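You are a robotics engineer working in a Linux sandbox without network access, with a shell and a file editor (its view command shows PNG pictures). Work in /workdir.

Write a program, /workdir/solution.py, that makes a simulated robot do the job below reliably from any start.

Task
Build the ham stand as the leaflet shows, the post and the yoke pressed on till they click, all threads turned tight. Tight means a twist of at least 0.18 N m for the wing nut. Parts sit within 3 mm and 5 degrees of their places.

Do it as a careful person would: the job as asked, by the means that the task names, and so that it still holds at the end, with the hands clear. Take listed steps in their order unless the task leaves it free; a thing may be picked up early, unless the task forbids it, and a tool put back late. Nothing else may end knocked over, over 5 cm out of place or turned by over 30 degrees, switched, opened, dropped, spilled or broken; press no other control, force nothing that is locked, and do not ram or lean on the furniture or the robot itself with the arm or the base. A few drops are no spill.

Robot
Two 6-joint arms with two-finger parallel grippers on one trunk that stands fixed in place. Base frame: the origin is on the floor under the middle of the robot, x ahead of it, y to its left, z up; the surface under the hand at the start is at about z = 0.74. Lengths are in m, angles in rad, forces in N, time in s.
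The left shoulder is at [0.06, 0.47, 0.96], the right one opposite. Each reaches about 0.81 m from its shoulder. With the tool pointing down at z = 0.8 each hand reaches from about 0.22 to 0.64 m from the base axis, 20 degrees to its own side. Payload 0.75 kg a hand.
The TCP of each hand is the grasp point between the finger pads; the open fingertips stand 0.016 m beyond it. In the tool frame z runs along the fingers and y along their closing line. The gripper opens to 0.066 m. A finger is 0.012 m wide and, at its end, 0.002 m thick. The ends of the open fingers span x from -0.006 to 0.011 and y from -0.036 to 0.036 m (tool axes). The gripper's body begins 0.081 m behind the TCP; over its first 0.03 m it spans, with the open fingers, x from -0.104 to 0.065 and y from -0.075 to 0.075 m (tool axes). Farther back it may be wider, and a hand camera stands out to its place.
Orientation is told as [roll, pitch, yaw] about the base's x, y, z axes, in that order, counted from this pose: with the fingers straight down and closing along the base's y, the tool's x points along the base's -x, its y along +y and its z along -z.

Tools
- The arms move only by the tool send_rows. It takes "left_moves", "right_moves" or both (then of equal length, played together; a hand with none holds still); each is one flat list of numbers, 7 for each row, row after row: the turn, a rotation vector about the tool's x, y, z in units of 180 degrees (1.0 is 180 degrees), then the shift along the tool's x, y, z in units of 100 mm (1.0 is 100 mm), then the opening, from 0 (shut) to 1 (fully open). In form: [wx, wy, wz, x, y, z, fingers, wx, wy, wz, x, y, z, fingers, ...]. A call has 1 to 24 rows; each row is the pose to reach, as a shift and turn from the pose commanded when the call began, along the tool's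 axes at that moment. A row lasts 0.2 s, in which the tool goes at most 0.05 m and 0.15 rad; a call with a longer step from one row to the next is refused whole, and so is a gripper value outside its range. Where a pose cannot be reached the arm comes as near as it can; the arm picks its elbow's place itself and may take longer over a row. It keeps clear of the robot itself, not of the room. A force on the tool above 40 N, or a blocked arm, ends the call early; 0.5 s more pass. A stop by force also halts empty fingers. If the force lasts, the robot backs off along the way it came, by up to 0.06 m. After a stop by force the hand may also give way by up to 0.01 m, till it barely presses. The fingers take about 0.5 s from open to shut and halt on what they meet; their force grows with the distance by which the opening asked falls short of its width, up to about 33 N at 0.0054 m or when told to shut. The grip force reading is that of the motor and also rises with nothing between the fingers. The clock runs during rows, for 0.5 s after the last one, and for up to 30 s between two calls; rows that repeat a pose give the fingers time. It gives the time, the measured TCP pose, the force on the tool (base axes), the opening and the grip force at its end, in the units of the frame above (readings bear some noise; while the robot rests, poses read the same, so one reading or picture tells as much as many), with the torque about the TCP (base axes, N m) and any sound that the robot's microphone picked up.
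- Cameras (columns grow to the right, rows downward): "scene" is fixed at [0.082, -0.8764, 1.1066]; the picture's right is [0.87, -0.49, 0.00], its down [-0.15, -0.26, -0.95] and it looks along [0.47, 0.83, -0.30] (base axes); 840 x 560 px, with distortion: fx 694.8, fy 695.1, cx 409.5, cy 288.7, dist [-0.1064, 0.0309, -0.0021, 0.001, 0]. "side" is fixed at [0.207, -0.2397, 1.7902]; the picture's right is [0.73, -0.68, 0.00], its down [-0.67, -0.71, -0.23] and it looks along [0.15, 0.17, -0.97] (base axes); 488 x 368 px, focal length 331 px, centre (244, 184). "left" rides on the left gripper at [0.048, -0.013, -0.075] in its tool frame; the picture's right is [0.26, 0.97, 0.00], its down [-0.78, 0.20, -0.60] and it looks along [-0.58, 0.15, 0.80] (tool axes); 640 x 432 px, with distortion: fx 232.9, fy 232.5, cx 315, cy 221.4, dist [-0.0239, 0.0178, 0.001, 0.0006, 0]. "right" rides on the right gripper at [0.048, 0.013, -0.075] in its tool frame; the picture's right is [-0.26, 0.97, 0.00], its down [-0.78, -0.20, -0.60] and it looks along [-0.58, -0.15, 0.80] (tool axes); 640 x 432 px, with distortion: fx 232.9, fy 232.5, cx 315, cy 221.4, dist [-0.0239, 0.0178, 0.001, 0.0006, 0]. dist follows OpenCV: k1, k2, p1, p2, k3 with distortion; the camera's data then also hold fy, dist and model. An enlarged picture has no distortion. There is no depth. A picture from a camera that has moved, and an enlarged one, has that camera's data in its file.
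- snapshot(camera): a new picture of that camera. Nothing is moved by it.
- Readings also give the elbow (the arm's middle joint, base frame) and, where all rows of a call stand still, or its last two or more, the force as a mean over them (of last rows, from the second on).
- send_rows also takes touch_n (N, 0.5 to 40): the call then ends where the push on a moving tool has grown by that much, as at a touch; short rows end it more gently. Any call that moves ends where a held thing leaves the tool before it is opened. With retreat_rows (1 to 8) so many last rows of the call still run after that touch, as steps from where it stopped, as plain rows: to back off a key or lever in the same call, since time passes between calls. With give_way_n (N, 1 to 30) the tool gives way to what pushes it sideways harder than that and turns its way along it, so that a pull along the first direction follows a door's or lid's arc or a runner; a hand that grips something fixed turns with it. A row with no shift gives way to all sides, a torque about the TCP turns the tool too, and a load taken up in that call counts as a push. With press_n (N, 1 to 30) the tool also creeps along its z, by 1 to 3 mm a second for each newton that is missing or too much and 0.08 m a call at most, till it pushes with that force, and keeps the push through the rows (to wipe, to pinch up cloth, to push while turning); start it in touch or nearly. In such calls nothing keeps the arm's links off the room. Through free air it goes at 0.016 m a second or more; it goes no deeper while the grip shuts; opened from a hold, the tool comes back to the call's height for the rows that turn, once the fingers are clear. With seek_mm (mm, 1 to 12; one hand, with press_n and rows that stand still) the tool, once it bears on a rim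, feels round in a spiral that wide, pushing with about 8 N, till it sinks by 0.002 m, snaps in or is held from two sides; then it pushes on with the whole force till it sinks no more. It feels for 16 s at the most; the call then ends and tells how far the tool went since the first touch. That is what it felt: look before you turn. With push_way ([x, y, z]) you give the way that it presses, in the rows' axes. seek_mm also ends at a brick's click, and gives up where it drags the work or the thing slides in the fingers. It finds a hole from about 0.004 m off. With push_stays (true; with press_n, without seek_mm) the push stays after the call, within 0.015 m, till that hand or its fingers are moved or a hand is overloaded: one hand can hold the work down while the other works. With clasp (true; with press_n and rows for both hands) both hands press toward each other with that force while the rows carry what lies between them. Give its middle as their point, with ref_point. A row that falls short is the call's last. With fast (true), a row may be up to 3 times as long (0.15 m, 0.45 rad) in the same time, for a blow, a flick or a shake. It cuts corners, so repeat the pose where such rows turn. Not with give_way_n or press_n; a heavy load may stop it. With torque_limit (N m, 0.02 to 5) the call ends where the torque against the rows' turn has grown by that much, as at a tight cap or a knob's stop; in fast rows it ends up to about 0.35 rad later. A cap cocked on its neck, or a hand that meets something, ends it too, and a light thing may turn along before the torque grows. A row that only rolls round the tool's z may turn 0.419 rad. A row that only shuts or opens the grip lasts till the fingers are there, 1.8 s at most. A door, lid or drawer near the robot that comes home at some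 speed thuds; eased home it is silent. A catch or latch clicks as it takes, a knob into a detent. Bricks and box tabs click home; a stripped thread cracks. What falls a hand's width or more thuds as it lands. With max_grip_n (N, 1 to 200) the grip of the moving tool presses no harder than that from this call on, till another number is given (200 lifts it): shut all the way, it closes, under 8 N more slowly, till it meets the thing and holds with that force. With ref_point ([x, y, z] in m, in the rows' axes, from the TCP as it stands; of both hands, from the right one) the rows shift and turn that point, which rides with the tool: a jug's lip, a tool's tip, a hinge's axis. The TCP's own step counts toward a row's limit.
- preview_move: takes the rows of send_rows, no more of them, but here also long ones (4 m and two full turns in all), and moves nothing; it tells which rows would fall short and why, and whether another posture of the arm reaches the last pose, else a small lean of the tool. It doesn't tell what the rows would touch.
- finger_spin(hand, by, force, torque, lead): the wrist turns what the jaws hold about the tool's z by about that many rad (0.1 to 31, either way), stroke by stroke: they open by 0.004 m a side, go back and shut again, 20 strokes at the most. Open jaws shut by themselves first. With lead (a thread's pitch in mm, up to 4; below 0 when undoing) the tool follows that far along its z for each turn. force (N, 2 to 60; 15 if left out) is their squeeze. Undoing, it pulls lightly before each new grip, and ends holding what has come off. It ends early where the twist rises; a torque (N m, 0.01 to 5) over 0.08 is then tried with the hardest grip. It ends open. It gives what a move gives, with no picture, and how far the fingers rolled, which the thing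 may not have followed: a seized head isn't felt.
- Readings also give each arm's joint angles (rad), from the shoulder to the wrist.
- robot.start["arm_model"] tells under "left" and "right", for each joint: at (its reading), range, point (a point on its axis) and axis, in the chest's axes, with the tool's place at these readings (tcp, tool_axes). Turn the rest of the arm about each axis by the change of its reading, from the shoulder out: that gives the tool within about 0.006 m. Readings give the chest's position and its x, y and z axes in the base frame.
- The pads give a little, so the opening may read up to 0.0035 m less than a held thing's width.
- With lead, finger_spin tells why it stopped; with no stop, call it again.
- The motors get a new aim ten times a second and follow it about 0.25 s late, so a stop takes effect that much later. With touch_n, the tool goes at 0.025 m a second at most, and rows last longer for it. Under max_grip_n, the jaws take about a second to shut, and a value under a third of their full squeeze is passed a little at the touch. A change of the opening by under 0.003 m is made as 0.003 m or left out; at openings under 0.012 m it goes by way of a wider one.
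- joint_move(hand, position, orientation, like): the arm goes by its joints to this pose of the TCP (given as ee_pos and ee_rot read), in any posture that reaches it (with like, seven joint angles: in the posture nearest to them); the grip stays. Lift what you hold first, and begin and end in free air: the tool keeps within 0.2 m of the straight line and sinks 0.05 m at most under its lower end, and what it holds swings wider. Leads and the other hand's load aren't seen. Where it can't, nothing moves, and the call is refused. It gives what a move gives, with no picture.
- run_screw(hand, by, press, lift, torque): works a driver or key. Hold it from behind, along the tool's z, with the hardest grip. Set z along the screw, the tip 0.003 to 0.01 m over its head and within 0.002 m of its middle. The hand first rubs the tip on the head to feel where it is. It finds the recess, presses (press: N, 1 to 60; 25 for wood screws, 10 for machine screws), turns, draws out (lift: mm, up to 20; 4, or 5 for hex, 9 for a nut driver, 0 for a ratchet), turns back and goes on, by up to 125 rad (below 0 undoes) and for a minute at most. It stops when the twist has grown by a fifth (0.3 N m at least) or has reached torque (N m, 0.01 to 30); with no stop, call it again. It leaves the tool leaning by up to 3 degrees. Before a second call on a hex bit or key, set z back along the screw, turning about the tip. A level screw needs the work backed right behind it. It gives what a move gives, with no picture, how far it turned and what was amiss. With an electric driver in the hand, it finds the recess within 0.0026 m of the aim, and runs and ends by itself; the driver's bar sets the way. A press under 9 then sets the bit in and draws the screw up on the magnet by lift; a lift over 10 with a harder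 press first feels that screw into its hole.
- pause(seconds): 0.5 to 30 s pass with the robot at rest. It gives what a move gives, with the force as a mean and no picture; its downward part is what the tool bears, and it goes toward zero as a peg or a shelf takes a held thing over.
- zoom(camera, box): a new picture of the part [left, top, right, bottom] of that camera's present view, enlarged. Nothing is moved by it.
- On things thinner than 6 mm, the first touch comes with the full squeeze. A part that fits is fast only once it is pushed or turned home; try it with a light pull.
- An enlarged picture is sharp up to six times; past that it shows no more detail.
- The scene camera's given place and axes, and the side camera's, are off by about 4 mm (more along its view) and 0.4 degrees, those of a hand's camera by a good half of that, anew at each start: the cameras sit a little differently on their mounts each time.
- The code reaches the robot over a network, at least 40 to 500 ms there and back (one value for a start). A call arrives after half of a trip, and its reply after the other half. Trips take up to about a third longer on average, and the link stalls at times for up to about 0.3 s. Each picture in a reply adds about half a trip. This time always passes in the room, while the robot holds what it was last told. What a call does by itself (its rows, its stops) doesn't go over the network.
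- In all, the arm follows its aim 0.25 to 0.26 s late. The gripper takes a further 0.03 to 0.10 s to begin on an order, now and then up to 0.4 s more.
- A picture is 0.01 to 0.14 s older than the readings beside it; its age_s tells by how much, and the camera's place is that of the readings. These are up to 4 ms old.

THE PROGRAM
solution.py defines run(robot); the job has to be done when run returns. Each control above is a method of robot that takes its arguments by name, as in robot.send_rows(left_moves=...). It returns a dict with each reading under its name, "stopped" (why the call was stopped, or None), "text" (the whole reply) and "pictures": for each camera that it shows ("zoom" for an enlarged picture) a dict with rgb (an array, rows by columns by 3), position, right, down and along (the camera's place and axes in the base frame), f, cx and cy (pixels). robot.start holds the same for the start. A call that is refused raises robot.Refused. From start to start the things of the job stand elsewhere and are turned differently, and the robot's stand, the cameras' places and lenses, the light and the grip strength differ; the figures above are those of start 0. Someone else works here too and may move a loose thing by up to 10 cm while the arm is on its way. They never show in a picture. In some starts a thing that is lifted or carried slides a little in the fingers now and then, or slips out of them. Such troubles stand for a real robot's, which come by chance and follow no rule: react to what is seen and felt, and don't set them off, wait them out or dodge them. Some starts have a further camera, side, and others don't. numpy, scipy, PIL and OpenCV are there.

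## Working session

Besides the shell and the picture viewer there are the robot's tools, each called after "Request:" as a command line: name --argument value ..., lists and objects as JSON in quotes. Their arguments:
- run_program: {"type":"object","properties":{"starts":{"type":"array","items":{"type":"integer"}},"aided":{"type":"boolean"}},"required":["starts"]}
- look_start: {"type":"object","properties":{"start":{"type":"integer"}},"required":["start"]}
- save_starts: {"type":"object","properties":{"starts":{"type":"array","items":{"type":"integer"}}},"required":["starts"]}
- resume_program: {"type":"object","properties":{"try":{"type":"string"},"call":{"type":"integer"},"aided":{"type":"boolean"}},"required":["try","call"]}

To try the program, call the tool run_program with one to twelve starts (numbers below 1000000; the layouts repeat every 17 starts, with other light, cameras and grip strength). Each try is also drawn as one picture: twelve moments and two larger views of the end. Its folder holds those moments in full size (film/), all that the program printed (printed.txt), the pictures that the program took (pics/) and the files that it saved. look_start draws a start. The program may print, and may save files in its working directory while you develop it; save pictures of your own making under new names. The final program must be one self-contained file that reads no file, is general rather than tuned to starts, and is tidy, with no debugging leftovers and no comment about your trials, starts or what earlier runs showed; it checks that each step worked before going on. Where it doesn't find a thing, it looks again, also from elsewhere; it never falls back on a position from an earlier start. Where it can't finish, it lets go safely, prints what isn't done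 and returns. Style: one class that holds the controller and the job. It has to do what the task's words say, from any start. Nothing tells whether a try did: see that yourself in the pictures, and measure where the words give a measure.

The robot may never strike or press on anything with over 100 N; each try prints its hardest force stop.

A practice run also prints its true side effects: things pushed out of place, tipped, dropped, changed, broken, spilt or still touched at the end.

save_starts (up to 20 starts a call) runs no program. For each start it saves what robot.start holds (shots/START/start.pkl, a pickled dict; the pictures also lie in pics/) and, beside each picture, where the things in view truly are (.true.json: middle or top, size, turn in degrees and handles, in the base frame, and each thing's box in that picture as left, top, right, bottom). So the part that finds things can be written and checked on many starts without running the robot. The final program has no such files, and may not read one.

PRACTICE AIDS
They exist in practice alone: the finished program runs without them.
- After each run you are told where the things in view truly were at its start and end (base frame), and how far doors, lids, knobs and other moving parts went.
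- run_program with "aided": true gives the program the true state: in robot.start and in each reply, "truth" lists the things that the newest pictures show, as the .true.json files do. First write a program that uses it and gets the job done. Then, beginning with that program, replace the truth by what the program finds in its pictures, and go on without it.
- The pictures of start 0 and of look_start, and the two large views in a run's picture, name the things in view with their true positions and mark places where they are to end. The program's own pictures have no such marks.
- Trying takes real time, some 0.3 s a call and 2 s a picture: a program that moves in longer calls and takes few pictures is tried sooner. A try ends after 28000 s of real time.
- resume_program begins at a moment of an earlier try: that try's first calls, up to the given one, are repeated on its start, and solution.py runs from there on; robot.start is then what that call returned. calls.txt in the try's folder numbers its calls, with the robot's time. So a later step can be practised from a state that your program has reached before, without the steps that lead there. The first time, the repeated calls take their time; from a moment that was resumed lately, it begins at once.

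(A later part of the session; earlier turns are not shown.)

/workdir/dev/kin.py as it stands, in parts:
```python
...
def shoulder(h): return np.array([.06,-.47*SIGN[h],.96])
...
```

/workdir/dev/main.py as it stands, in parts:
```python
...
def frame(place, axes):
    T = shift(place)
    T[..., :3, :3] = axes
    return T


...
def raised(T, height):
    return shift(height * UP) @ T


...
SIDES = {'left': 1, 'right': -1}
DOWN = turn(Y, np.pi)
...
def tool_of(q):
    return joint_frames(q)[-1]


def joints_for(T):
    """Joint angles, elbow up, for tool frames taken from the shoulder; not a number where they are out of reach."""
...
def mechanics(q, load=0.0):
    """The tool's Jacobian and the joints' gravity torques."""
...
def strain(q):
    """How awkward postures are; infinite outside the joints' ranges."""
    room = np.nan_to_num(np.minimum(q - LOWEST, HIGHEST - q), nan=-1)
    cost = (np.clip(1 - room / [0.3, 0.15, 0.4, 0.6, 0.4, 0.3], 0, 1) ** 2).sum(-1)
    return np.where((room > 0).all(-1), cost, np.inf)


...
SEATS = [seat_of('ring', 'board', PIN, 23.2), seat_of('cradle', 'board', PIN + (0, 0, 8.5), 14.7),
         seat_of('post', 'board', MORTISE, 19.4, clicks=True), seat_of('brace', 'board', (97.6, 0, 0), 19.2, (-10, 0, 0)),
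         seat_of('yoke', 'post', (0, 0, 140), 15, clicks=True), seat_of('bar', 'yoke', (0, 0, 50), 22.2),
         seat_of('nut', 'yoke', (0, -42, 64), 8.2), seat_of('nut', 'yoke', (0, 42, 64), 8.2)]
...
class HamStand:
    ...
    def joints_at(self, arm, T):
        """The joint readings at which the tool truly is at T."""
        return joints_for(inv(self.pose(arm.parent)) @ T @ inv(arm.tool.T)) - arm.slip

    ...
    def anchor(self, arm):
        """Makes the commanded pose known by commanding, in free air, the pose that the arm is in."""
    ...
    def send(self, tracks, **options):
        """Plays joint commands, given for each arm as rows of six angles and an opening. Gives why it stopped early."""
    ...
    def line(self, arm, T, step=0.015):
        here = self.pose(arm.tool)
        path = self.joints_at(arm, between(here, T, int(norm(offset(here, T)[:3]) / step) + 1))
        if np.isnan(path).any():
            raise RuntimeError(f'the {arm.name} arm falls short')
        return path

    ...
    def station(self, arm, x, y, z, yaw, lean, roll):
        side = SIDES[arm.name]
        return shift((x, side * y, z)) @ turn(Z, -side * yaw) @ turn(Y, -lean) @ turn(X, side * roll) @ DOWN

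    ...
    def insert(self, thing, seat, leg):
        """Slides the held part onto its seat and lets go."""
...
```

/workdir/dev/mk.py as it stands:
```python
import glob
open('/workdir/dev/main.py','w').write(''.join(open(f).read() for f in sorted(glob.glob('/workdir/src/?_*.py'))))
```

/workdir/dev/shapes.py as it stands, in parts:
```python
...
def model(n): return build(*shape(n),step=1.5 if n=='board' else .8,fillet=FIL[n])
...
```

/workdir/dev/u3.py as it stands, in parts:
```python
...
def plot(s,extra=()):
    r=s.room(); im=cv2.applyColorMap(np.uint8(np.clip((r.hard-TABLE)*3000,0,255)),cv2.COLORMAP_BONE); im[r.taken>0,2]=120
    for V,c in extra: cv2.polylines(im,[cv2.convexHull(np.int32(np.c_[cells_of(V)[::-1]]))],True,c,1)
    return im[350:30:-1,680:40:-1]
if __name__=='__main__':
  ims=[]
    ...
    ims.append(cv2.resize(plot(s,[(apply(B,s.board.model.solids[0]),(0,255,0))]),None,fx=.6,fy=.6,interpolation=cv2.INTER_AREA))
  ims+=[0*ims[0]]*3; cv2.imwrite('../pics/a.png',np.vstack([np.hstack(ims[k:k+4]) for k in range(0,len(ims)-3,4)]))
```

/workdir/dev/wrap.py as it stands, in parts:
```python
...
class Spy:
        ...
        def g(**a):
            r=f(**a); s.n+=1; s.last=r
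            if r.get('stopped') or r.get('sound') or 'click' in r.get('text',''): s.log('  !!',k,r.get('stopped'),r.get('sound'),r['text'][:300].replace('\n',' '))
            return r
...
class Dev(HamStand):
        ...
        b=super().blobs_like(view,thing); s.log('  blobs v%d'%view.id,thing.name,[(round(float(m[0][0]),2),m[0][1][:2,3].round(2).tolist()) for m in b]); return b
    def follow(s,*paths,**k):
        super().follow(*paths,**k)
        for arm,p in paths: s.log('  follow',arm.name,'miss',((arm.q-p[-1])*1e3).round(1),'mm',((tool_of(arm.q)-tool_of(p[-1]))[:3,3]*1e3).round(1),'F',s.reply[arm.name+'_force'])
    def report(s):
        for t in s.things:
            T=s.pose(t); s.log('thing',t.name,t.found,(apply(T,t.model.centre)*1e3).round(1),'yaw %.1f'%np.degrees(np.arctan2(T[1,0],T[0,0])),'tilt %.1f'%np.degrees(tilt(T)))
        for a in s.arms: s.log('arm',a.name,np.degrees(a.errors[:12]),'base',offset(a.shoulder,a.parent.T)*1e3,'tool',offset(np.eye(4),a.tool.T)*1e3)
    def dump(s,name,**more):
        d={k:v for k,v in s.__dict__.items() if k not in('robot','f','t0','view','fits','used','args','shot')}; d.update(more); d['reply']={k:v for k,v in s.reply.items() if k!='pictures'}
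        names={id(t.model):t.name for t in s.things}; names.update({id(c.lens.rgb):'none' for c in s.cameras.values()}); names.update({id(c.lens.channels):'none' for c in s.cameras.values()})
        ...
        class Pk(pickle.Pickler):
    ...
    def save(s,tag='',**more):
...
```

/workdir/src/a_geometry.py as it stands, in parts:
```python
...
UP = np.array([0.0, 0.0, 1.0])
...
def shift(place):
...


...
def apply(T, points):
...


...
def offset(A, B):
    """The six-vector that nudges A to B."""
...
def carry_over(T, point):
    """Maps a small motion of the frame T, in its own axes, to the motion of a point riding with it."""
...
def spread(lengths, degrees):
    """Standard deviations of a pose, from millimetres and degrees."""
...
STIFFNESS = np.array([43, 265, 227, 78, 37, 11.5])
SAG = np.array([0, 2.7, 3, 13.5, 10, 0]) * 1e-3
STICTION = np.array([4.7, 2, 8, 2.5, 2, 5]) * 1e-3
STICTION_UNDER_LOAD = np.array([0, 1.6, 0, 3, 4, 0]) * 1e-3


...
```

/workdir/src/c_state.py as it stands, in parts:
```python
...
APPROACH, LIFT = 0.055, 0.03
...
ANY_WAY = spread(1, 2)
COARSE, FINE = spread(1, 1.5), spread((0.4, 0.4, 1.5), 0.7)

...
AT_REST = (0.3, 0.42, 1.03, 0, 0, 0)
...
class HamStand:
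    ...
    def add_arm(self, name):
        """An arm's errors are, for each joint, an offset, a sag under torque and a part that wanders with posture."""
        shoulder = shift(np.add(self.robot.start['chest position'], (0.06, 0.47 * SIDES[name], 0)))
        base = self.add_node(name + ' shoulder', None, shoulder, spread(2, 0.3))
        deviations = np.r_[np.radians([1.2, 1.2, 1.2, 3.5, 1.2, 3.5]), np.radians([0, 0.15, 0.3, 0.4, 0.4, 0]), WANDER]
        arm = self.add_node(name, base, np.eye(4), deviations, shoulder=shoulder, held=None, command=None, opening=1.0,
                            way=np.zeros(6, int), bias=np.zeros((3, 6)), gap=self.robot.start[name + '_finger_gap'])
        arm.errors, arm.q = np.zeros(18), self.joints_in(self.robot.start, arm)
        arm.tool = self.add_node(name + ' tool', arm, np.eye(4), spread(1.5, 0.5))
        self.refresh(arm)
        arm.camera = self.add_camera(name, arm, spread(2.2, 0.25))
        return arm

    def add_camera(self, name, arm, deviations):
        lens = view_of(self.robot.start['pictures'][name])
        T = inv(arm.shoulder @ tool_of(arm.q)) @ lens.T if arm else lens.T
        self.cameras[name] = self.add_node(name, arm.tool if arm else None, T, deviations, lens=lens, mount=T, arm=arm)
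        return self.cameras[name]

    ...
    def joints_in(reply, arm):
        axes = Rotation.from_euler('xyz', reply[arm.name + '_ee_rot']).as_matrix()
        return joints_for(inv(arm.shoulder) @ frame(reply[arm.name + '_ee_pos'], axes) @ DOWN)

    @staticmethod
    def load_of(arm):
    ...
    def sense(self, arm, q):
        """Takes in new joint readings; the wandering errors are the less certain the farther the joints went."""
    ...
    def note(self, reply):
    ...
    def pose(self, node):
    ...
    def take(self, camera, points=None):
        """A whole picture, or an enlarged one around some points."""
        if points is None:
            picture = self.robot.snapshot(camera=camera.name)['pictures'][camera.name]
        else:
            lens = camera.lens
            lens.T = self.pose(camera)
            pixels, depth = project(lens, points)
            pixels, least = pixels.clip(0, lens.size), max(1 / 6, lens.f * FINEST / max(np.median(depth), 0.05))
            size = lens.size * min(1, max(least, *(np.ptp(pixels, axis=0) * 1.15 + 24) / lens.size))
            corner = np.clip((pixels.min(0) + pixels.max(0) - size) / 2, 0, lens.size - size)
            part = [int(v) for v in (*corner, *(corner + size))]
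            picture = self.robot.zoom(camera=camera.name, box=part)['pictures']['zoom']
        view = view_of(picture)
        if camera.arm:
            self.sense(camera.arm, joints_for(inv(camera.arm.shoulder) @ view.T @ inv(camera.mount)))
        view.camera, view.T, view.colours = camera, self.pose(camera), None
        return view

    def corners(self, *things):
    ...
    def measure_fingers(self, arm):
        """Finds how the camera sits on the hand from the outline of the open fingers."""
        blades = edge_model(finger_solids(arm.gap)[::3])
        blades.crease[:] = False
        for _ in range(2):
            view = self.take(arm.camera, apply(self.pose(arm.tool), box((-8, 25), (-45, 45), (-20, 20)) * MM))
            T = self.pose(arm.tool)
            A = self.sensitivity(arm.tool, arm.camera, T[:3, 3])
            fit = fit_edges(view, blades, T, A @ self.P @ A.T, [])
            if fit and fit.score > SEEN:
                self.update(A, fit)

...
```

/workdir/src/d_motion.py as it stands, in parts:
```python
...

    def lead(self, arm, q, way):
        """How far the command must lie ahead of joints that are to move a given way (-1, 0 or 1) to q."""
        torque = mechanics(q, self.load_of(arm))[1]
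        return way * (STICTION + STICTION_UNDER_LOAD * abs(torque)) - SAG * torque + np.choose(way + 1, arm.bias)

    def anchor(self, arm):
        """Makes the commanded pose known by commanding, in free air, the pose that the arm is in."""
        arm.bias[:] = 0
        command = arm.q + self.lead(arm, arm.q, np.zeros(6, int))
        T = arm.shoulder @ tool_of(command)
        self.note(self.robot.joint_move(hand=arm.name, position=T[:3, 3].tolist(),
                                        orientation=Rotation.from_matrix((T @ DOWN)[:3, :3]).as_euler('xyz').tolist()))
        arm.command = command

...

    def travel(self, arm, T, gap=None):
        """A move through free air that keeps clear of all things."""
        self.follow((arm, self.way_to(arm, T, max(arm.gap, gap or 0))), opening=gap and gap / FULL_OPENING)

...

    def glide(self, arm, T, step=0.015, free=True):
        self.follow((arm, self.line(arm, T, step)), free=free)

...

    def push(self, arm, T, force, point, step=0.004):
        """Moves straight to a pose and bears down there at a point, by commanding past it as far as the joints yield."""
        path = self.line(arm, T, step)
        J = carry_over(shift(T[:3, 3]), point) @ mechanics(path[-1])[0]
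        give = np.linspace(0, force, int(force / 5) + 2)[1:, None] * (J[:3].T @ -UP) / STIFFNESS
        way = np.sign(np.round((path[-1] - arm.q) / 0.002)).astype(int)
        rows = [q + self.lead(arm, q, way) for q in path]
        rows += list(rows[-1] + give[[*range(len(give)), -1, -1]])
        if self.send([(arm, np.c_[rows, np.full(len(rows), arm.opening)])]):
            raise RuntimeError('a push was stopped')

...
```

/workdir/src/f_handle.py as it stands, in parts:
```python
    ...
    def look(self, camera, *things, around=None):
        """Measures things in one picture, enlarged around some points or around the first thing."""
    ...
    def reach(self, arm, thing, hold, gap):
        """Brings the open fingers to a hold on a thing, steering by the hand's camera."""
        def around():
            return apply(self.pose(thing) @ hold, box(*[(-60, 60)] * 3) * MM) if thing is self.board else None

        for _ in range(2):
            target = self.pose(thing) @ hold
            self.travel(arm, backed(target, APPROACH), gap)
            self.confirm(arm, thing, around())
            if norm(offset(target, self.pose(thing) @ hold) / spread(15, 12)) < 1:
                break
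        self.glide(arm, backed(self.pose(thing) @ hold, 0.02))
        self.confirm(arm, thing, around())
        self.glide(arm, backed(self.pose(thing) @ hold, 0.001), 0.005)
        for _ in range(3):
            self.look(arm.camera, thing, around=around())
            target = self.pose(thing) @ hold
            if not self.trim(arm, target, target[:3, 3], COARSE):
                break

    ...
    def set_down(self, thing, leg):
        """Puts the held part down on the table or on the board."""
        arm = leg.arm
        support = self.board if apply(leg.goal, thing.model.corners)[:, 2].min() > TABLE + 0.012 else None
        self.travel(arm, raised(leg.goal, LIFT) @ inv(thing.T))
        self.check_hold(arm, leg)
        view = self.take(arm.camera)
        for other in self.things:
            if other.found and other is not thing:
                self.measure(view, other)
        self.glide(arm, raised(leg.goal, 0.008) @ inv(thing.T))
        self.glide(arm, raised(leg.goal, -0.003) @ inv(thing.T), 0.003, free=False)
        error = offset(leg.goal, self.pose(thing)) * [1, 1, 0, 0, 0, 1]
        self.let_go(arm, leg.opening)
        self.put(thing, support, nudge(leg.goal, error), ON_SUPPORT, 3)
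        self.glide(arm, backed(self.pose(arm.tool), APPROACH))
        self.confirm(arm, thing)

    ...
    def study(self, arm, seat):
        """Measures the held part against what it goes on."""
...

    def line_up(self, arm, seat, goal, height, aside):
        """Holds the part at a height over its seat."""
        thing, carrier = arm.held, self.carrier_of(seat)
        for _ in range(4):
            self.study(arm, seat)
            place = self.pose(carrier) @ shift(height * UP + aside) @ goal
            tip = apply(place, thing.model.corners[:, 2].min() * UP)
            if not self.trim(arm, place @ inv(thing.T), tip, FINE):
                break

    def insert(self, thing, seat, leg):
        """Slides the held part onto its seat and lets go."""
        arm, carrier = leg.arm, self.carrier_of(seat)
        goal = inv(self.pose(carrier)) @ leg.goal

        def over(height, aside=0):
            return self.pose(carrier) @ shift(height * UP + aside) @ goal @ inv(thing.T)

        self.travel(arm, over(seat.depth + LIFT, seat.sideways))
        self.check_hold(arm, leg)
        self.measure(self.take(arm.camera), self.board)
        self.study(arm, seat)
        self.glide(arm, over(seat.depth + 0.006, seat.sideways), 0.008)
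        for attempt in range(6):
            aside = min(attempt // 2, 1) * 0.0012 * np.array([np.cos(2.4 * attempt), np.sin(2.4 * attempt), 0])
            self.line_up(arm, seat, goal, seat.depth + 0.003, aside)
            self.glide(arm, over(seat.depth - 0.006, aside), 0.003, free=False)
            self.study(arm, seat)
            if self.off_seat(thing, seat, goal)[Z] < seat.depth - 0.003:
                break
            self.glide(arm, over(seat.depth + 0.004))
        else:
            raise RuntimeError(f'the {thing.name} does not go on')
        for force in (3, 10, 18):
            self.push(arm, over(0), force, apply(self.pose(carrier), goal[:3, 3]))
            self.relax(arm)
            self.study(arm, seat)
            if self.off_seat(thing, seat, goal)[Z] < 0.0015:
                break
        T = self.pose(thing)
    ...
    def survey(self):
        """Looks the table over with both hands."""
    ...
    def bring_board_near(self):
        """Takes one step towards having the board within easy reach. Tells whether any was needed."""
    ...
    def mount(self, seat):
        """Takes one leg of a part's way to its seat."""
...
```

```bash
cd /workdir; python3 - <<'E'
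p='src/c_state.py'; s=open(p).read()
s=s.replace('''        if camera.arm:
            self.sense(camera.arm, joints_for(inv(camera.arm.shoulder) @ view.T @ inv(camera.mount)))
''','')
s=s.replace("lens=lens, mount=T, arm=arm)","lens=lens, arm=arm)")
s=s.replace('''        axes = Rotation.from_euler('xyz', reply[arm.name + '_ee_rot']).as_matrix()
        return joints_for(inv(arm.shoulder) @ frame(reply[arm.name + '_ee_pos'], axes) @ DOWN)
''','''        mirror = -SIDES[arm.name]
        return np.delete(reply[arm.name + '_joint angles'], 2) * [mirror, 1, 1, mirror, 1, mirror]
''')
open(p,'w').write(s)
p='dev/wrap.py'; s=open(p).read()
s=s.replace('''    def report(s):''','''    def send(s,tracks,**k):
        q0=[a.q for a,_ in tracks]; c0=[a.command for a,_ in tracks]; r=super().send(tracks,**k)
        with open('moves.pkl','ab') as f:
            for (a,rows),q,c in zip(tracks,q0,c0): pickle.dump(dict(n=s.robot.n,arm=a.name,q0=q,c0=c,rows=np.array(rows),q=a.q,load=s.load_of(a),F=s.reply[a.name+'_force'],M=s.reply[a.name+'_ft_torque'],caller=sys._getframe(1).f_code.co_name,free=sys._getframe(1).f_locals.get('free')),f)
        return r
    def report(s):''')
open(p,'w').write(s)
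E
python3 dev/mk.py
cat > solution.py <<'E'
import sys; sys.path.insert(0,'/workdir/dev')
from wrap import *
def run(robot):
    s=Dev(robot); rng=np.random.default_rng(1)
    try:
        for a in s.arms: s.anchor(a)
        s.follow(*((arm, [s.joints_at(arm, s.station(arm, *AT_REST))]) for arm in s.arms))
        for k in range(7):
            while True:
                v=(rng.uniform(.3,.55),rng.uniform(.2,.42),rng.uniform(.92,1.0),rng.uniform(-1,1),rng.uniform(0,.7),rng.uniform(-.3,.3))
                if all(strain(s.joints_at(a,raised(s.station(a,*v),h)))<1 for a in s.arms for h in (0,.05)): break
            for h in (.05,.02,0.003,0):
                for a in s.arms: a.bias[:]=0
                s.follow(*((a,[s.joints_at(a,raised(s.station(a,*v),h))]) for a in s.arms))
            for j in range(4):
                for a in s.arms: a.bias[:]=0
                s.follow(*((a,[a.q+rng.choice([-1,0,1],6)*rng.uniform(.002,.008,6)]) for a in s.arms))
    except Exception: traceback.print_exc(file=sys.stdout)
E
```

```text
(no output)
```

Request:
run_program --starts '[5,21]'

```text
start 5: the program ran to its end; ended at 122 s after 59 calls; force stops 0; side effects: none; picture: runs/014_start5/film.png
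truly, at the start (base frame, m): ham stand board middle [0.56, 0.042, 0.764], turned -85.0 degrees; glide ring middle [0.528, 0.321, 0.744], turned -22.0 degrees; swivel cradle middle [0.395, 0.358, 0.76], turned 127.0 degrees; wooden brace middle [0.354, 0.044, 0.749], turned -117.0 degrees; clamp bar middle [0.386, -0.29, 0.747], turned -69.0 degrees; wooden post middle [0.355, -0.132, 0.754], turned -86.0 degrees; hoof yoke middle [0.589, -0.273, 0.756], turned -103.0 degrees; wing nut middle [0.336, 0.26, 0.751], turned 162.0 degrees; wing nut middle [0.535, 0.406, 0.751], turned -141.0 degrees; sealing ring middle [0.375, -0.44, 0.76], turned 90.0 degrees; star disc middle [0.46, -0.44, 0.761], turned 90.0 degrees; disc board middle [0.46, -0.44, 0.749], turned -90.0 degrees
truly, at the end (base frame, m): ham stand board middle [0.56, 0.042, 0.764], turned -85.0 degrees; glide ring middle [0.528, 0.321, 0.744], turned -22.0 degrees; swivel cradle middle [0.395, 0.358, 0.76], turned 127.0 degrees; wooden brace middle [0.354, 0.044, 0.749], turned -117.0 degrees; clamp bar middle [0.386, -0.29, 0.747], turned -69.0 degrees; wooden post middle [0.355, -0.132, 0.754], turned -86.0 degrees; hoof yoke middle [0.589, -0.273, 0.756], turned -103.0 degrees; wing nut middle [0.336, 0.26, 0.751], turned 162.0 degrees; wing nut middle [0.535, 0.406, 0.751], turned -141.0 degrees; star disc middle [0.46, -0.44, 0.761], turned 90.0 degrees; ribbon disc middle [0.545, -0.44, 0.761], turned 90.0 degrees; disc board middle [0.46, -0.44, 0.749], turned -90.0 degrees; sealing ring middle [0.375, -0.44, 0.76], turned 90.0 degrees; folded blue t-shirt middle [0.4, 0.575, 0.771], turned -89.0 degrees; handle knob middle [0.365, -0.57, 0.749], turned 90.0 degrees; folded white t-shirt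 middle [0.41, 0.579, 0.75], turned -91.0 degrees

start 21: the program ran to its end; ended at 117 s after 59 calls; force stops 0; side effects: none; picture: runs/014_start21/film.png
truly, at the start (base frame, m): ham stand board middle [0.546, 0.065, 0.764], turned -99.0 degrees; glide ring middle [0.36, 0.202, 0.744], turned -178.0 degrees; swivel cradle middle [0.401, 0.407, 0.76], turned -104.0 degrees; wooden brace middle [0.351, 0.065, 0.749], turned -88.0 degrees; clamp bar middle [0.372, -0.259, 0.747], turned -100.0 degrees; wooden post middle [0.342, -0.075, 0.754], turned -94.0 degrees; hoof yoke middle [0.662, -0.274, 0.756], turned 95.0 degrees; wing nut middle [0.349, 0.299, 0.751], turned -158.0 degrees; wing nut middle [0.402, 0.327, 0.751], turned -79.0 degrees; sealing ring middle [0.375, -0.44, 0.76], turned 90.0 degrees; star disc middle [0.46, -0.44, 0.761], turned 90.0 degrees; disc board middle [0.46, -0.44, 0.749], turned -90.0 degrees
truly, at the end (base frame, m): ham stand board middle [0.546, 0.065, 0.764], turned -99.0 degrees; glide ring middle [0.36, 0.202, 0.744], turned -178.0 degrees; swivel cradle middle [0.401, 0.407, 0.76], turned -104.0 degrees; wooden brace middle [0.351, 0.065, 0.749], turned -88.0 degrees; clamp bar middle [0.372, -0.259, 0.747], turned -100.0 degrees; wooden post middle [0.342, -0.075, 0.754], turned -94.0 degrees; hoof yoke middle [0.662, -0.274, 0.756], turned 95.0 degrees; wing nut middle [0.349, 0.299, 0.751], turned -158.0 degrees; wing nut middle [0.402, 0.327, 0.751], turned -79.0 degrees; star disc middle [0.46, -0.44, 0.761], turned 90.0 degrees; ribbon disc middle [0.545, -0.44, 0.761], turned 90.0 degrees; disc board middle [0.46, -0.44, 0.749], turned -90.0 degrees; sealing ring middle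 [0.375, -0.44, 0.76], turned 90.0 degrees; folded blue t-shirt middle [0.4, 0.575, 0.771], turned -89.0 degrees; folded white t-shirt middle [0.41, 0.579, 0.75], turned -91.0 degrees; handle knob middle [0.365, -0.57, 0.749], turned 90.0 degrees
```

```bash
cd /workdir/dev; cat > u6.py <<'E'
from wrap import *
def load(run):
    out=[]
    with open(glob.glob(f'/workdir/runs/{run}*/moves.pkl')[0],'rb') as f:
        try:
            while 1: out.append(pickle.load(f))
        except EOFError: return out
if __name__=='__main__':
    import matplotlib; matplotlib.use('Agg'); import matplotlib.pyplot as plt
    fig,ax=plt.subplots(4,6,figsize=(16,10))
    for r,(run,arm) in enumerate(itertools.product(sys.argv[1:3],SIDES)):
        for m in load(run)[1:]:
            if m['arm']!=arm or m['caller']!='follow' or not m['free']: continue
            c=m['rows'][-2,:6]; way=np.sign(np.round(c-m['rows'][-1,:6],5)); g=mechanics(m['q'],m['load'])[1]; d=m['q']-m['q0']
            for j in range(6):
                x=g[j] if j in(1,2,3,4) else m['n']
                ax[r,j].plot(x,(c-m['q'])[j]*1e3,'o' if abs(d[j])>.012 else ('x' if abs(d[j])>.0012 else '.'),color={1:'r',-1:'b',0:'g'}[way[j]],ms=5)
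    plt.tight_layout(); plt.savefig('../pics/a.png',dpi=95)
E
python3 u6.py 014_start5 014_start21 2>&1 | tail -3
```

```text
    import matplotlib; matplotlib.use('Agg'); import matplotlib.pyplot as plt
    ^^^^^^^^^^^^^^^^^
ModuleNotFoundError: No module named 'matplotlib'
```

```bash
cd /workdir/dev; python3 - <<'E'
s=open('u6.py').read(); s=s[:s.index("if __name__")]+'''def scatter(pts,W=260,H=250):
    im=np.full((H,W,3),255,np.uint8); x=np.array([p[0] for p in pts]); y=np.array([p[1] for p in pts])
    fx=lambda v:int(25+(v-x.min())/(np.ptp(x)+1e-9)*(W-35)); fy=lambda v:int(H-12-(v-y.min())/(np.ptp(y)+1e-9)*(H-24))
    for t in range(-60,60,5):
        cv2.line(im,(22,fy(t)),(W,fy(t)),(220,220,220)); cv2.putText(im,str(t),(0,fy(t)+3),0,.33,(0,0,0))
    cv2.putText(im,'%.1f..%.1f'%(x.min(),x.max()),(90,H-2),0,.35,(0,0,0))
    for a,b,c,k in pts: cv2.circle(im,(fx(a),fy(b)),*[(4,c,-1),(4,c,1),(1,c,-1)][k],cv2.LINE_AA)
    return im
if __name__=='__main__':
    rows=[]
    for run,arm in itertools.product(sys.argv[1:3],SIDES):
        P=[[] for _ in range(6)]
        for m in load(run)[2:]:
            if m['arm']!=arm or m['caller']!='follow' or not m['free']: continue
            c=m['rows'][-2,:6]; way=np.sign(np.round(c-m['rows'][-1,:6],5)); g=mechanics(m['q'],m['load'])[1]; d=m['q']-m['q0']
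            for j in range(6): P[j].append((g[j] if j in(1,2,3,4) else m['n'],(c-m['q'])[j]*1e3,{1:(0,0,255),-1:(255,0,0),0:(0,160,0)}[way[j]],0 if abs(d[j])>.012 else (1 if abs(d[j])>.0012 else 2)))
        rows.append(np.hstack([scatter(p) for p in P]))
    cv2.imwrite('../pics/a.png',np.vstack(rows))
'''
open('u6.py','w').write(s)
E
python3 u6.py 014_start5 014_start21 2>&1 | tail -3
```

```text
(no output)
```

View /workdir/pics/a.png

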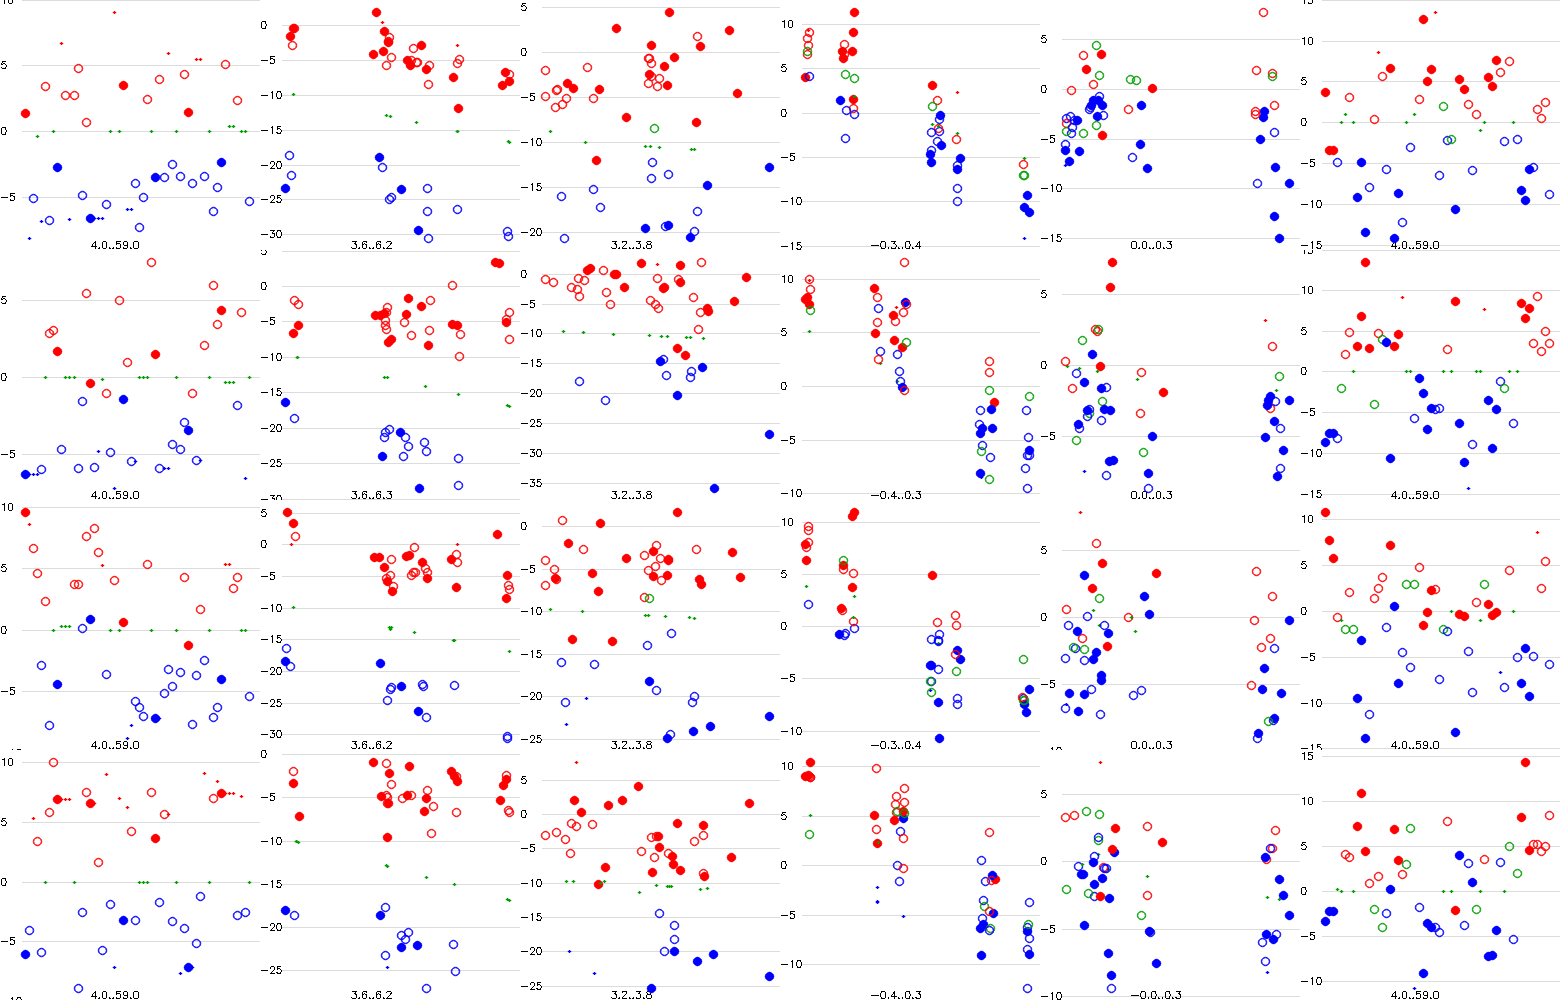

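```bash
cd /workdir/dev; cat > u7.py <<'E'
from u6 import *
R=[];W=[];D=[];G=[];E=[];Q=[];A=[]
for k,(run,arm) in enumerate(itertools.product(('014_start5','014_start21'),SIDES)):
    for m in load(run)[2:]:
        if m['arm']!=arm: continue
        c=m['rows'][-2,:6]; W.append(np.sign(np.round(c-m['rows'][-1,:6],5))); G.append(mechanics(m['q'],0)[1]); D.append(m['q']-m['q0']); R.append(c-m['q']); Q.append(m['q']); A.append(k)
R,W,D,G,Q,A=map(np.array,(R,W,D,G,Q,A)); res=np.zeros_like(R); big=abs(D).max(1)>.02; huge=abs(D).max(1)>.2
for j in range(6):
    k=(W[:,j]!=0)&(abs(D[:,j])>.0012); F=np.c_[G[:,j],W[:,j],W[:,j]*abs(G[:,j])*(j==1)]
    x=np.linalg.lstsq(F[k],R[k,j],rcond=None)[0]; res[:,j]=R[:,j]-F@x
    print(j,x*1e3,'rms small %.1f mid %.1f huge %.1f still %.1f'%tuple(1e3*np.sqrt(np.mean(res[z,j]**2)) for z in (k&~big,k&big&~huge,k&huge,W[:,j]==0)),'per arm',[round(1e3*np.mean((res[:,j]*W[:,j])[k&(A==a)]),1) for a in range(4)],[round(1e3*np.mean((res[:,j])[k&(A==a)]),1) for a in range(4)])
print(np.corrcoef(res[~huge].T))
E=np.array([mechanics(q)[0]@r for q,r in zip(Q,res)])*1e3
for z in (~big,big&~huge,huge): print('tool rms',np.sqrt((E[z]**2).mean(0)))
for j in range(6):
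    a=[np.corrcoef(res[A==k][1:,j],res[A==k][:-1,j])[0,1] for k in range(4)]; print('auto',j,np.round(a,2))
for i in range(0,24): print(W[i].astype(int),(D[i]*1e3).round(0),(res[i]*1e3).round(0))
E
python3 u7.py
```

```text
0 [0.   4.23 0.  ] rms small 2.1 mid 2.1 huge 2.8 still 0.2 per arm [np.float64(-0.3), np.float64(-0.6), np.float64(0.3), np.float64(0.7)] [np.float64(-0.7), np.float64(-0.8), np.float64(-0.1), np.float64(0.8)]
1 [-2.74  2.49  1.44] rms small 2.0 mid 3.1 huge 3.3 still 0.2 per arm [np.float64(0.2), np.float64(-0.3), np.float64(0.6), np.float64(-0.5)] [np.float64(-0.9), np.float64(0.0), np.float64(0.6), np.float64(0.2)]
2 [-3.23  7.55  0.  ] rms small 2.8 mid 4.5 huge 4.8 still 1.1 per arm [np.float64(-0.1), np.float64(0.7), np.float64(-0.6), np.float64(0.1)] [np.float64(1.1), np.float64(0.3), np.float64(-1.2), np.float64(-0.3)]
3 [-18.29   2.15   0.  ] rms small 2.6 mid 2.7 huge 2.7 still 2.4 per arm [np.float64(0.4), np.float64(-0.3), np.float64(0.1), np.float64(-0.1)] [np.float64(0.1), np.float64(1.3), np.float64(0.3), np.float64(0.5)]
4 [-10.69   2.43   0.  ] rms small 2.8 mid 3.1 huge 3.0 still 2.6 per arm [np.float64(0.5), np.float64(-0.0), np.float64(0.0), np.float64(-0.5)] [np.float64(-0.9), np.float64(-0.3), np.float64(-0.2), np.float64(0.4)]
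5 [0.   4.89 0.  ] rms small 3.1 mid 4.3 huge 4.3 still 2.1 per arm [np.float64(0.5), np.float64(0.7), np.float64(-0.3), np.float64(-0.9)] [np.float64(-1.7), np.float64(-0.2), np.float64(-2.0), np.float64(1.3)]
[[ 1.    0.1  -0.12 -0.35  0.11  0.43]
 [ 0.1   1.   -0.64 -0.15  0.27  0.05]
 [-0.12 -0.64  1.    0.2  -0.4  -0.1 ]
 [-0.35 -0.15  0.2   1.   -0.14 -0.53]
 [ 0.11  0.27 -0.4  -0.14  1.    0.08]
 [ 0.43  0.05 -0.1  -0.53  0.08  1.  ]]
tool rms [0.78 0.75 0.88 2.41 3.09 2.83]
tool rms [1.01 0.88 0.76 2.35 2.41 2.86]
tool rms [0.95 0.99 1.24 2.3  3.06 3.32]
auto 0 [ 0.37 -0.01  0.6   0.28]
auto 1 [0.2  0.17 0.18 0.15]
auto 2 [0.29 0.17 0.25 0.09]
auto 3 [0.1  0.01 0.1  0.05]
auto 4 [0.32 0.24 0.24 0.21]
auto 5 [ 0.21  0.2   0.25 -0.02]
[ 1  1 -1 -1 -1  1] [ 144.  375. -196. -211. -281. 1113.] [-3. -1. -1.  1.  1. -1.]
[-1  1  1 -1 -1  1] [  0.  26.  75. -13. -95.  30.] [-4.  6. -9.  4.  0. -8.]
[-1  1  1 -1 -1  1] [ -3.  28.  25.  -5. -56.  14.] [-1. -0. -0.  2.  2. -8.]
[ 0  1  1  1 -1 -1] [  0.   0.   8.   4. -10.  -6.] [-0.  4. -3. -2.  2.  0.]
[-1  1 -1  0  0  0] [ 0.  9. -7.  0. -2.  0.] [-3. -2.  2.  1.  2. -0.]
[ 1  1 -1  1 -1  0] [ 5.  2. -5.  5. -3. -1.] [-1.  1. -3.  1.  1.  1.]
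[-1  0  1 -1  0  1] [-3.  0.  9. -4.  3.  8.] [-3.  0. -1.  1. -3. -2.]
[ 0 -1  1 -1  1  0] [ 0. -9.  8. -7.  7.  0.] [ 0.  2. -3.  4. -1. -0.]
[-1 -1 -1  1 -1 -1] [ -212.   -51.  -181.   540.  -171. -1830.] [ 2. -0.  7.  2. -4. -4.]
[ 1  1  1  1 -1 -1] [  0.  28.  72.  28. -87. -48.] [ 2. -1.  7.  4. -9.  0.]
[ 1  1  1  1 -1 -1] [  4.  20.  38.  19. -54. -20.] [-2. -2.  5.  7. -7. -9.]
[-1  1  1  1 -1 -1] [  0.   3.   5.  14. -14. -11.] [-2. -1.  6. -3. -2. -3.]
[ 1  1 -1 -1  1  1] [ 5.  4. -5. -7.  5.  9.] [-2.  1.  1. -1. -1. -5.]
[ 1  1 -1  0 -1  1] [ 4.  7. -2.  0. -5.  0.] [ 1. -1. -1. -1.  1.  4.]
[-1  0  0  1  1  1] [-4.  0.  0.  7.  2.  3.] [-1.  0.  1. -4.  2.  1.]
[ 1  1  0  0  0 -1] [ 9.  5.  0. -2. -4. -3.] [-4. -1.  1.  1.  4. -1.]
[-1 -1  1 -1  1  1] [-489. -260.  183.  -19.  333.  693.] [-2. -6.  2.  0. -1.  2.]
[-1  1  1  1 -1 -1] [  0.  31.  65.  26. -96. -35.] [-2.  1.  6.  1. -4. -9.]
[-1  1  1  1 -1 -1] [  0.  25.  42.  19. -59. -35.] [-2.  2. -1.  1. -2. -4.]
[-1  1  1  1 -1 -1] [  0.   5.   7.   2. -14.  -2.] [-2.  2. -2.  2.  2. -7.]
[-1  0  1  1  0  0] [-3.  0. 10.  2. -2.  0.] [-1.  0. -1.  1.  2. -0.]
[ 0  1  1  0  1 -1] [ 0.  3.  7. -2.  7. -9.] [ 0. -1. -2.  1. -3.  2.]
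[ 1 -1  0 -1 -1  0] [ 0. -3. -1. -5. -3. -1.] [ 5. -4.  2. -4. -3.  1.]
[ 0 -1  1 -1  0  1] [ 0. -2.  8. -4. -2.  5.] [ 0. -1.  1. -1.  2. -2.]
```

```bash
cd /workdir; cat > solution.py <<'E'
import sys; sys.path.insert(0,'/workdir/dev')
from wrap import *
def run(robot):
    s=Dev(robot); a=s.arms[1]
    s.anchor(a); s.follow((a,[s.joints_at(a,s.station(a,.45,.25,.95,.3,.3,0))])); q0=a.q; c0=a.command
    def show(t): print(t,'dc',((a.command-c0)*1e3).round(0),'dq',((a.q-q0)*1e3).round(0))
    def jm(c):
        T=a.shoulder@tool_of(c); s.note(robot.joint_move(hand=a.name,position=T[:3,3].tolist(),orientation=Rotation.from_matrix((T@DOWN)[:3,:3]).as_euler('xyz').tolist())); a.command=c
    for k in range(5): s.send([(a,[np.r_[a.command,1]]*(1+k%2*3))]); show('still')
    for k in range(8): s.send([(a,[np.r_[a.command+[0,0,0,0,.003,0],1]])]); show('q5')
    for k in range(8): s.send([(a,[np.r_[a.command+[0.003,0,0,0,0,0],1]])]); show('q1')
    for k in range(8): jm(a.command+[0.003,0,0,0,0.003,0]); show('jm')
    for k in range(3): jm(a.command); show('jm still')
    print(s.reply['text'])
E
```

```text
(no output)
```

Request:
run_program --starts '[7]'

```text
start 7: the program ran to its end; ended at 33 s after 34 calls; force stops 0; side effects: none; picture: runs/015_start7/film.png
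truly, at the start (base frame, m): ham stand board middle [0.588, -0.108, 0.764], turned -83.0 degrees; glide ring middle [0.537, 0.186, 0.744], turned 70.0 degrees; swivel cradle middle [0.402, 0.113, 0.76], turned 158.0 degrees; wooden brace middle [0.415, -0.047, 0.749], turned -87.0 degrees; clamp bar middle [0.386, -0.368, 0.747], turned -33.0 degrees; wooden post middle [0.397, -0.185, 0.754], turned -82.0 degrees; hoof yoke middle [0.677, -0.412, 0.756], turned -88.0 degrees; wing nut middle [0.419, 0.2, 0.751], turned 175.0 degrees; wing nut middle [0.414, 0.326, 0.751], turned 163.0 degrees
truly, at the end (base frame, m): ham stand board middle [0.588, -0.108, 0.764], turned -83.0 degrees; glide ring middle [0.537, 0.186, 0.744], turned 70.0 degrees; swivel cradle middle [0.402, 0.113, 0.76], turned 158.0 degrees; wooden brace middle [0.415, -0.047, 0.749], turned -87.0 degrees; clamp bar middle [0.386, -0.368, 0.747], turned -33.0 degrees; wooden post middle [0.397, -0.185, 0.754], turned -82.0 degrees; hoof yoke middle [0.677, -0.412, 0.756], turned -88.0 degrees; wing nut middle [0.419, 0.2, 0.751], turned 175.0 degrees; wing nut middle [0.414, 0.326, 0.751], turned 163.0 degrees; sealing ring middle [0.425, -0.54, 0.76], turned 90.0 degrees; star disc middle [0.51, -0.54, 0.761], turned 90.0 degrees; disc board middle [0.51, -0.54, 0.749], turned -90.0 degrees; ribbon disc middle [0.595, -0.54, 0.761], turned 90.0 degrees; leaflet middle [0.814, -0.052, 0.873], turned -91.0 degrees
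 0. 0. 0.] dq [ 0.  0. -2.  0.  0.  0.]
still dc [0. 0. 0. 0. 0. 0.] dq [ 0.  0. -2.  0.  0.  0.]
still dc [0. 0. 0. 0. 0. 0.] dq [ 0.  0. -2.  0.  0.  0.]
q5 dc [0. 0. 0. 0. 3. 0.] dq [ 0.  0. -2.  0.  0.  0.]
q5 dc [0. 0. 0. 0. 6. 0.] dq [ 0.  0. -2.  0.  0.  0.]
q5 dc [0. 0. 0. 0. 9. 0.] dq [ 2.  0. -2. -4. 12.  2.]
q5 dc [ 0.  0.  0.  0. 12.  0.] dq [ 4.  0. -2. -4. 12.  4.]
q5 dc [ 0.  0.  0.  0. 15.  0.] dq [ 4.  0. -2. -4. 12.  4.]
q5 dc [ 0.  0.  0.  0. 18.  0.] dq [ 4. -2. -2. -4. 12.  4.]
q5 dc [ 0.  0.  0.  0. 21.  0.] dq [ 4. -2. -2.  0. 21.  4.]
q5 dc [ 0.  0.  0.  0. 24.  0.] dq [ 4. -2. -2.  0. 21.  4.]
q1 dc [ 3.  0.  0.  0. 24.  0.] dq [ 4. -2. -2.  0. 21.  4.]
q1 dc [ 6.  0.  0.  0. 24.  0.] dq [ 7. -2. -2. -4. 23.  4.]
q1 dc [ 9.  0.  0.  0. 24.  0.] dq [12. -2. -2. -5. 25.  5.]
q1 dc [12.  0.  0.  0. 24.  0.] dq [12. -2. -2. -5. 25.  7.]
q1 dc [15.  0.  0.  0. 24.  0.] dq [14. -2. -2. -5. 25.  7.]
q1 dc [18.  0.  0.  0. 24.  0.] dq [19. -2. -2. -4. 25.  7.]
q1 dc [21.  0.  0.  0. 24.  0.] dq [19. -2. -2. -4. 25.  7.]
q1 dc [24.  0.  0.  0. 24.  0.] dq [23. -2. -2. -2. 25.  5.]
jm dc [27.  0.  0.  0. 27.  0.] dq [28. -2. -2. -2. 25.  7.]
jm dc [30.  0.  0.  0. 30.  0.] dq [28. -2. -2.  2. 30.  4.]
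jm dc [33.  0.  0.  0. 33.  0.] dq [31. -2. -2.  2. 30.  2.]
jm dc [36.  0.  0.  0. 36.  0.] dq [37. -2. -2.  0. 40.  4.]
jm dc [39.  0.  0.  0. 39.  0.] dq [42. -2. -2. -2. 40.  4.]
jm dc [42.  0.  0.  0. 42.  0.] dq [42. -2. -2. -2. 39.  4.]
jm dc [45.  0.  0.  0. 45.  0.] dq [42. -2. -2.  2. 46.  4.]
jm dc [48.  0.  0.  0. 48.  0.] dq [45. -2. -2.  2. 46.  4.]
jm still dc [48.  0.  0.  0. 48.  0.] dq [47. -2. -2.  2. 46.  4.]
jm still dc [48.  0.  0.  0. 48.  0.] dq [47. -2. -2.  2. 46.  4.]
jm still dc [48.  0.  0.  0. 48.  0.] dq [47. -3. -2.  2. 46.  4.]
clock: 33.0
left_ee_pos: [0.2842, 0.0522, 1.0418]
left_ee_rot: [0.019, 0.009, -0.003]
left_force: [-0.4, 0.0, 0.3]
left_ft_torque: [-0.02, 0.05, -0.01]
left_finger_gap: 0.066
left_grip_force: 0.0
left_joint angles: [1.079, 0.435, 0.0, 1.021, -0.002, 1.707, 1.073]
left_elbow: [0.1448, 0.311, 1.2068]
right_ee_pos: [0.4333, -0.2384, 0.948]
right_ee_rot: [-0.009, -0.258, 0.338]
right_force: [2.0, 1.7, -1.1]
right_ft_torque: [0.03, -0.02, 0.03]
right_finger_gap: 0.066
right_grip_force: 0.1
right_joint angles: [0.588, 0.168, 0.0, 1.759, -0.087, 0.969, 0.29]
right_elbow: [0.151, -0.41, 1.2459]
chest position: [-0.0002, 0.0, 0.9601]
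chest axes: [[1.0, 0.0, 0.0], [0.0, 1.0, 0.0], [0.0, 0.0, 1.0]]
```

```bash
cd /workdir/dev; cat > u8.py <<'E'
exec(open('u7.py').read().split("print(np.corrcoef")[0].replace("    print(j,x","    if 0: print(j,x"))
C=R+Q; T=tool_of(C); sh=np.array([[.06,.47*(1-2*(a%2)),.96] for a in A]); P=T[:,:3,3]+sh
E=-np.array([mechanics(q)[0]@r for q,r in zip(Q,res)])*1e3
k=(W!=0).all(1); print(k.sum())
def scan(x,y,ds):
    out=[]
    for d in ds:
        F=np.c_[np.sin(2*np.pi*x/d),np.cos(2*np.pi*x/d),np.ones(len(x))]; r=y-F@np.linalg.lstsq(F,y,rcond=None)[0]; out.append(1-r.var()/y.var())
    i=np.argsort(out)[::-1][:2]; return [(round(ds[j]*1e3,3),round(out[j],2)) for j in i]
for i in range(3): print('pos',i,scan(P[k,i],E[k,i],1/np.arange(150,1500,.5)))
Rr=Rotation.from_matrix((T@DOWN)[:,:3,:3])
for nm,v in (('euler',Rr.as_euler('xyz')),('rotvec',Rr.as_rotvec()),('quat',Rr.as_quat()[:,:3])):
    for i in range(3): print(nm,i,scan(v[k,i],E[k,3+i],1/np.arange(30,500,.05)))
for j in range(6): print('joint',j,scan(C[W[:,j]!=0,j],res[W[:,j]!=0,j],1/np.arange(10,800,.05)))
E
python3 u8.py | sed 's/np.float64//g'
```

```text
102
pos 0 [((0.728), (0.1)), ((0.729), (0.1))]
pos 1 [((4.464), (0.19)), ((4.435), (0.18))]
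pos 2 [((0.688), (0.07)), ((0.688), (0.07))]
euler 0 [((2.591), (0.18)), ((2.591), (0.18))]
euler 1 [((6.981), (0.14)), ((6.983), (0.14))]
euler 2 [((2.996), (0.19)), ((2.996), (0.19))]
rotvec 0 [((30.769), (0.16)), ((30.817), (0.16))]
rotvec 1 [((29.985), (0.14)), ((29.94), (0.14))]
rotvec 2 [((2.315), (0.14)), ((7.883), (0.14))]
quat 0 [((14.826), (0.17)), ((14.815), (0.17))]
quat 1 [((3.216), (0.1)), ((3.216), (0.1))]
quat 2 [((20.471), (0.16)), ((20.45), (0.16))]
joint 0 [((1.354), (0.13)), ((1.354), (0.13))]
joint 1 [((1.845), (0.07)), ((1.845), (0.07))]
joint 2 [((1.731), (0.06)), ((1.731), (0.06))]
joint 3 [((1.386), (0.13)), ((1.386), (0.13))]
joint 4 [((4.204), (0.06)), ((4.205), (0.06))]
joint 5 [((1.964), (0.06)), ((1.898), (0.06))]
```

```bash
cd /workdir; python3 - <<'E'
p='src/a_geometry.py'; s=open(p).read()
s=s.replace("SAG = np.array([0, 2.7, 3, 13.5, 10, 0])","SAG = np.array([0, 2.74, 3.2, 16, 10.5, 0])")
s=s.replace("STICTION = np.array([4.7, 2, 8, 2.5, 2, 5])","STICTION = np.array([4.2, 2.5, 7.5, 2, 2.2, 4.9])")
s=s.replace("np.array([0, 1.6, 0, 3, 4, 0]) * 1e-3\n","np.array([0, 1.45, 0, 3, 4, 0]) * 1e-3\nSCATTER = 0.002\n")
open(p,'w').write(s)
p='src/c_state.py'; s=open(p).read()
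s=s.replace('''opening=1.0,
                            way=np.zeros(6, int), bias=np.zeros((3, 6)), gap=''','''opening=1.0,
                            gap=''')
s=s.replace("COARSE, FINE = spread(1, 1.5), spread((0.4, 0.4, 1.5), 0.7)","COARSE, FINE = spread(1, 1.5), spread((0.5, 0.5, 1), 0.8)")
open(p,'w').write(s)
p='src/d_motion.py'; s=open(p).read()
s=s.replace('''    def lead(self, arm, q, way):''','''    def lead(self, arm, q, way=0):''').replace(" + np.choose(way + 1, arm.bias)","").replace("        arm.bias[:] = 0\n","").replace(", np.zeros(6, int))",")")
a=s.index("    def follow("); b=s.index("    def travel(")
s=s[:a]+'''    def follow(self, *paths, opening=None):
        """Leads arms through joint readings, ahead of sag and friction, and then relaxes them so they don't creep."""
        tracks = []
        for arm, path in paths:
            commands, q, way = [], arm.q, 0
            for goal in path:
                way = np.where(abs(goal - q) > 0.0004, np.sign(goal - q), way)
                commands += [] if commands else [q + self.lead(arm, q, way)]
                commands.append(goal + self.lead(arm, goal, way))
                q = goal
            commands += [commands[-1]] * 3 + [q + self.lead(arm, q)]
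            tracks.append((arm, np.c_[commands, np.full(len(commands), arm.opening if opening is None else opening)]))
        stopped = self.send(tracks)
        if stopped:
            raise RuntimeError(f'a move was stopped: {stopped}')

'''+s[b:]
a=s.index("    def glide("); b=s.index("    def push(")
s=s[:a]+'''    def glide(self, arm, T, step=0.015):
        self.follow((arm, self.line(arm, T, step)))

    def trim(self, arm, T, point, tolerances):
        """A short, exact move of a point, if it is worth it. As each joint that moves adds scatter, big ones may stay."""
        here, J = self.pose(arm.tool), mechanics(arm.q + arm.slip)[0]
        weigh = carry_over(shift(here[:3, 3]), point) / tolerances[:, None]
        J, error = weigh @ J, weigh @ offset(here, T)
        best, least = None, error @ error - 2
        for chosen in itertools.product((0, 1), repeat=3):
            A = J * (*chosen, 1, 1, 1)
            step = np.linalg.solve(A.T @ A + np.eye(6) / 0.1 ** 2, A.T @ error)
            cost = norm(error - A @ step) ** 2 + norm(A * SCATTER) ** 2 / 2
            if cost < least:
                best, least = step, cost
        if best is not None:
            count = int(norm(offset(here, T)[:3]) / 0.003) + 1
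            self.follow((arm, np.linspace(arm.q, arm.q + best, count + 1)[1:]))
        return best is not None

'''+s[b:]
open(p,'w').write(s)
p='src/f_handle.py'; s=open(p).read()
s=s.replace(", free=False","")
s=s.replace('''    def line_up(self, arm, seat, goal, height, aside):''','''    def line_up(self, arm, seat, goal, height, aside):''')
a=s.index("    def line_up("); b=s.index("    def insert(")
s=s[:a]+s[b:]
s=s.replace('''            self.line_up(arm, seat, goal, seat.depth + 0.003, aside)
            self.glide(arm, over(seat.depth - 0.006, aside), 0.003)
''','''            for _ in range(2):
                self.study(arm, seat)
                if not move_to(seat.depth + 0.003, aside):
                    break
            move_to(seat.depth - 0.006, aside)
''')
s=s.replace('''        self.travel(arm, over(seat.depth + LIFT''','''        def move_to(height, aside):
            T = over(height, aside)
            return self.trim(arm, T, apply(T @ thing.T, thing.model.corners[:, 2].min() * UP), FINE)

        self.travel(arm, over(seat.depth + LIFT''')
s=s.replace("            self.glide(arm, over(seat.depth + 0.004))\n","            move_to(seat.depth + 0.004, 0)\n")
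s=s.replace('''        for _ in range(3):
            self.look(arm.camera, thing, around=around())''','''        for _ in range(2):
            self.look(arm.camera, thing, around=around())''')
open(p,'w').write(s)
E
python3 dev/mk.py
cat > solution.py <<'E'
import sys; sys.path.insert(0,'/workdir/dev')
from wrap import *
def run(robot):
    s=Dev(robot)
    try:
        s.survey(); s.report(); s.save('survey')
        while s.bring_board_near(): s.save('slid')
        for seat in SEATS[:3]:
            while not any(t.seat is seat for t in s.things): s.mount(seat); s.save(seat.kind)
    except Exception: traceback.print_exc(file=sys.stdout)
    s.report()
E
```

```text
(no output)
```

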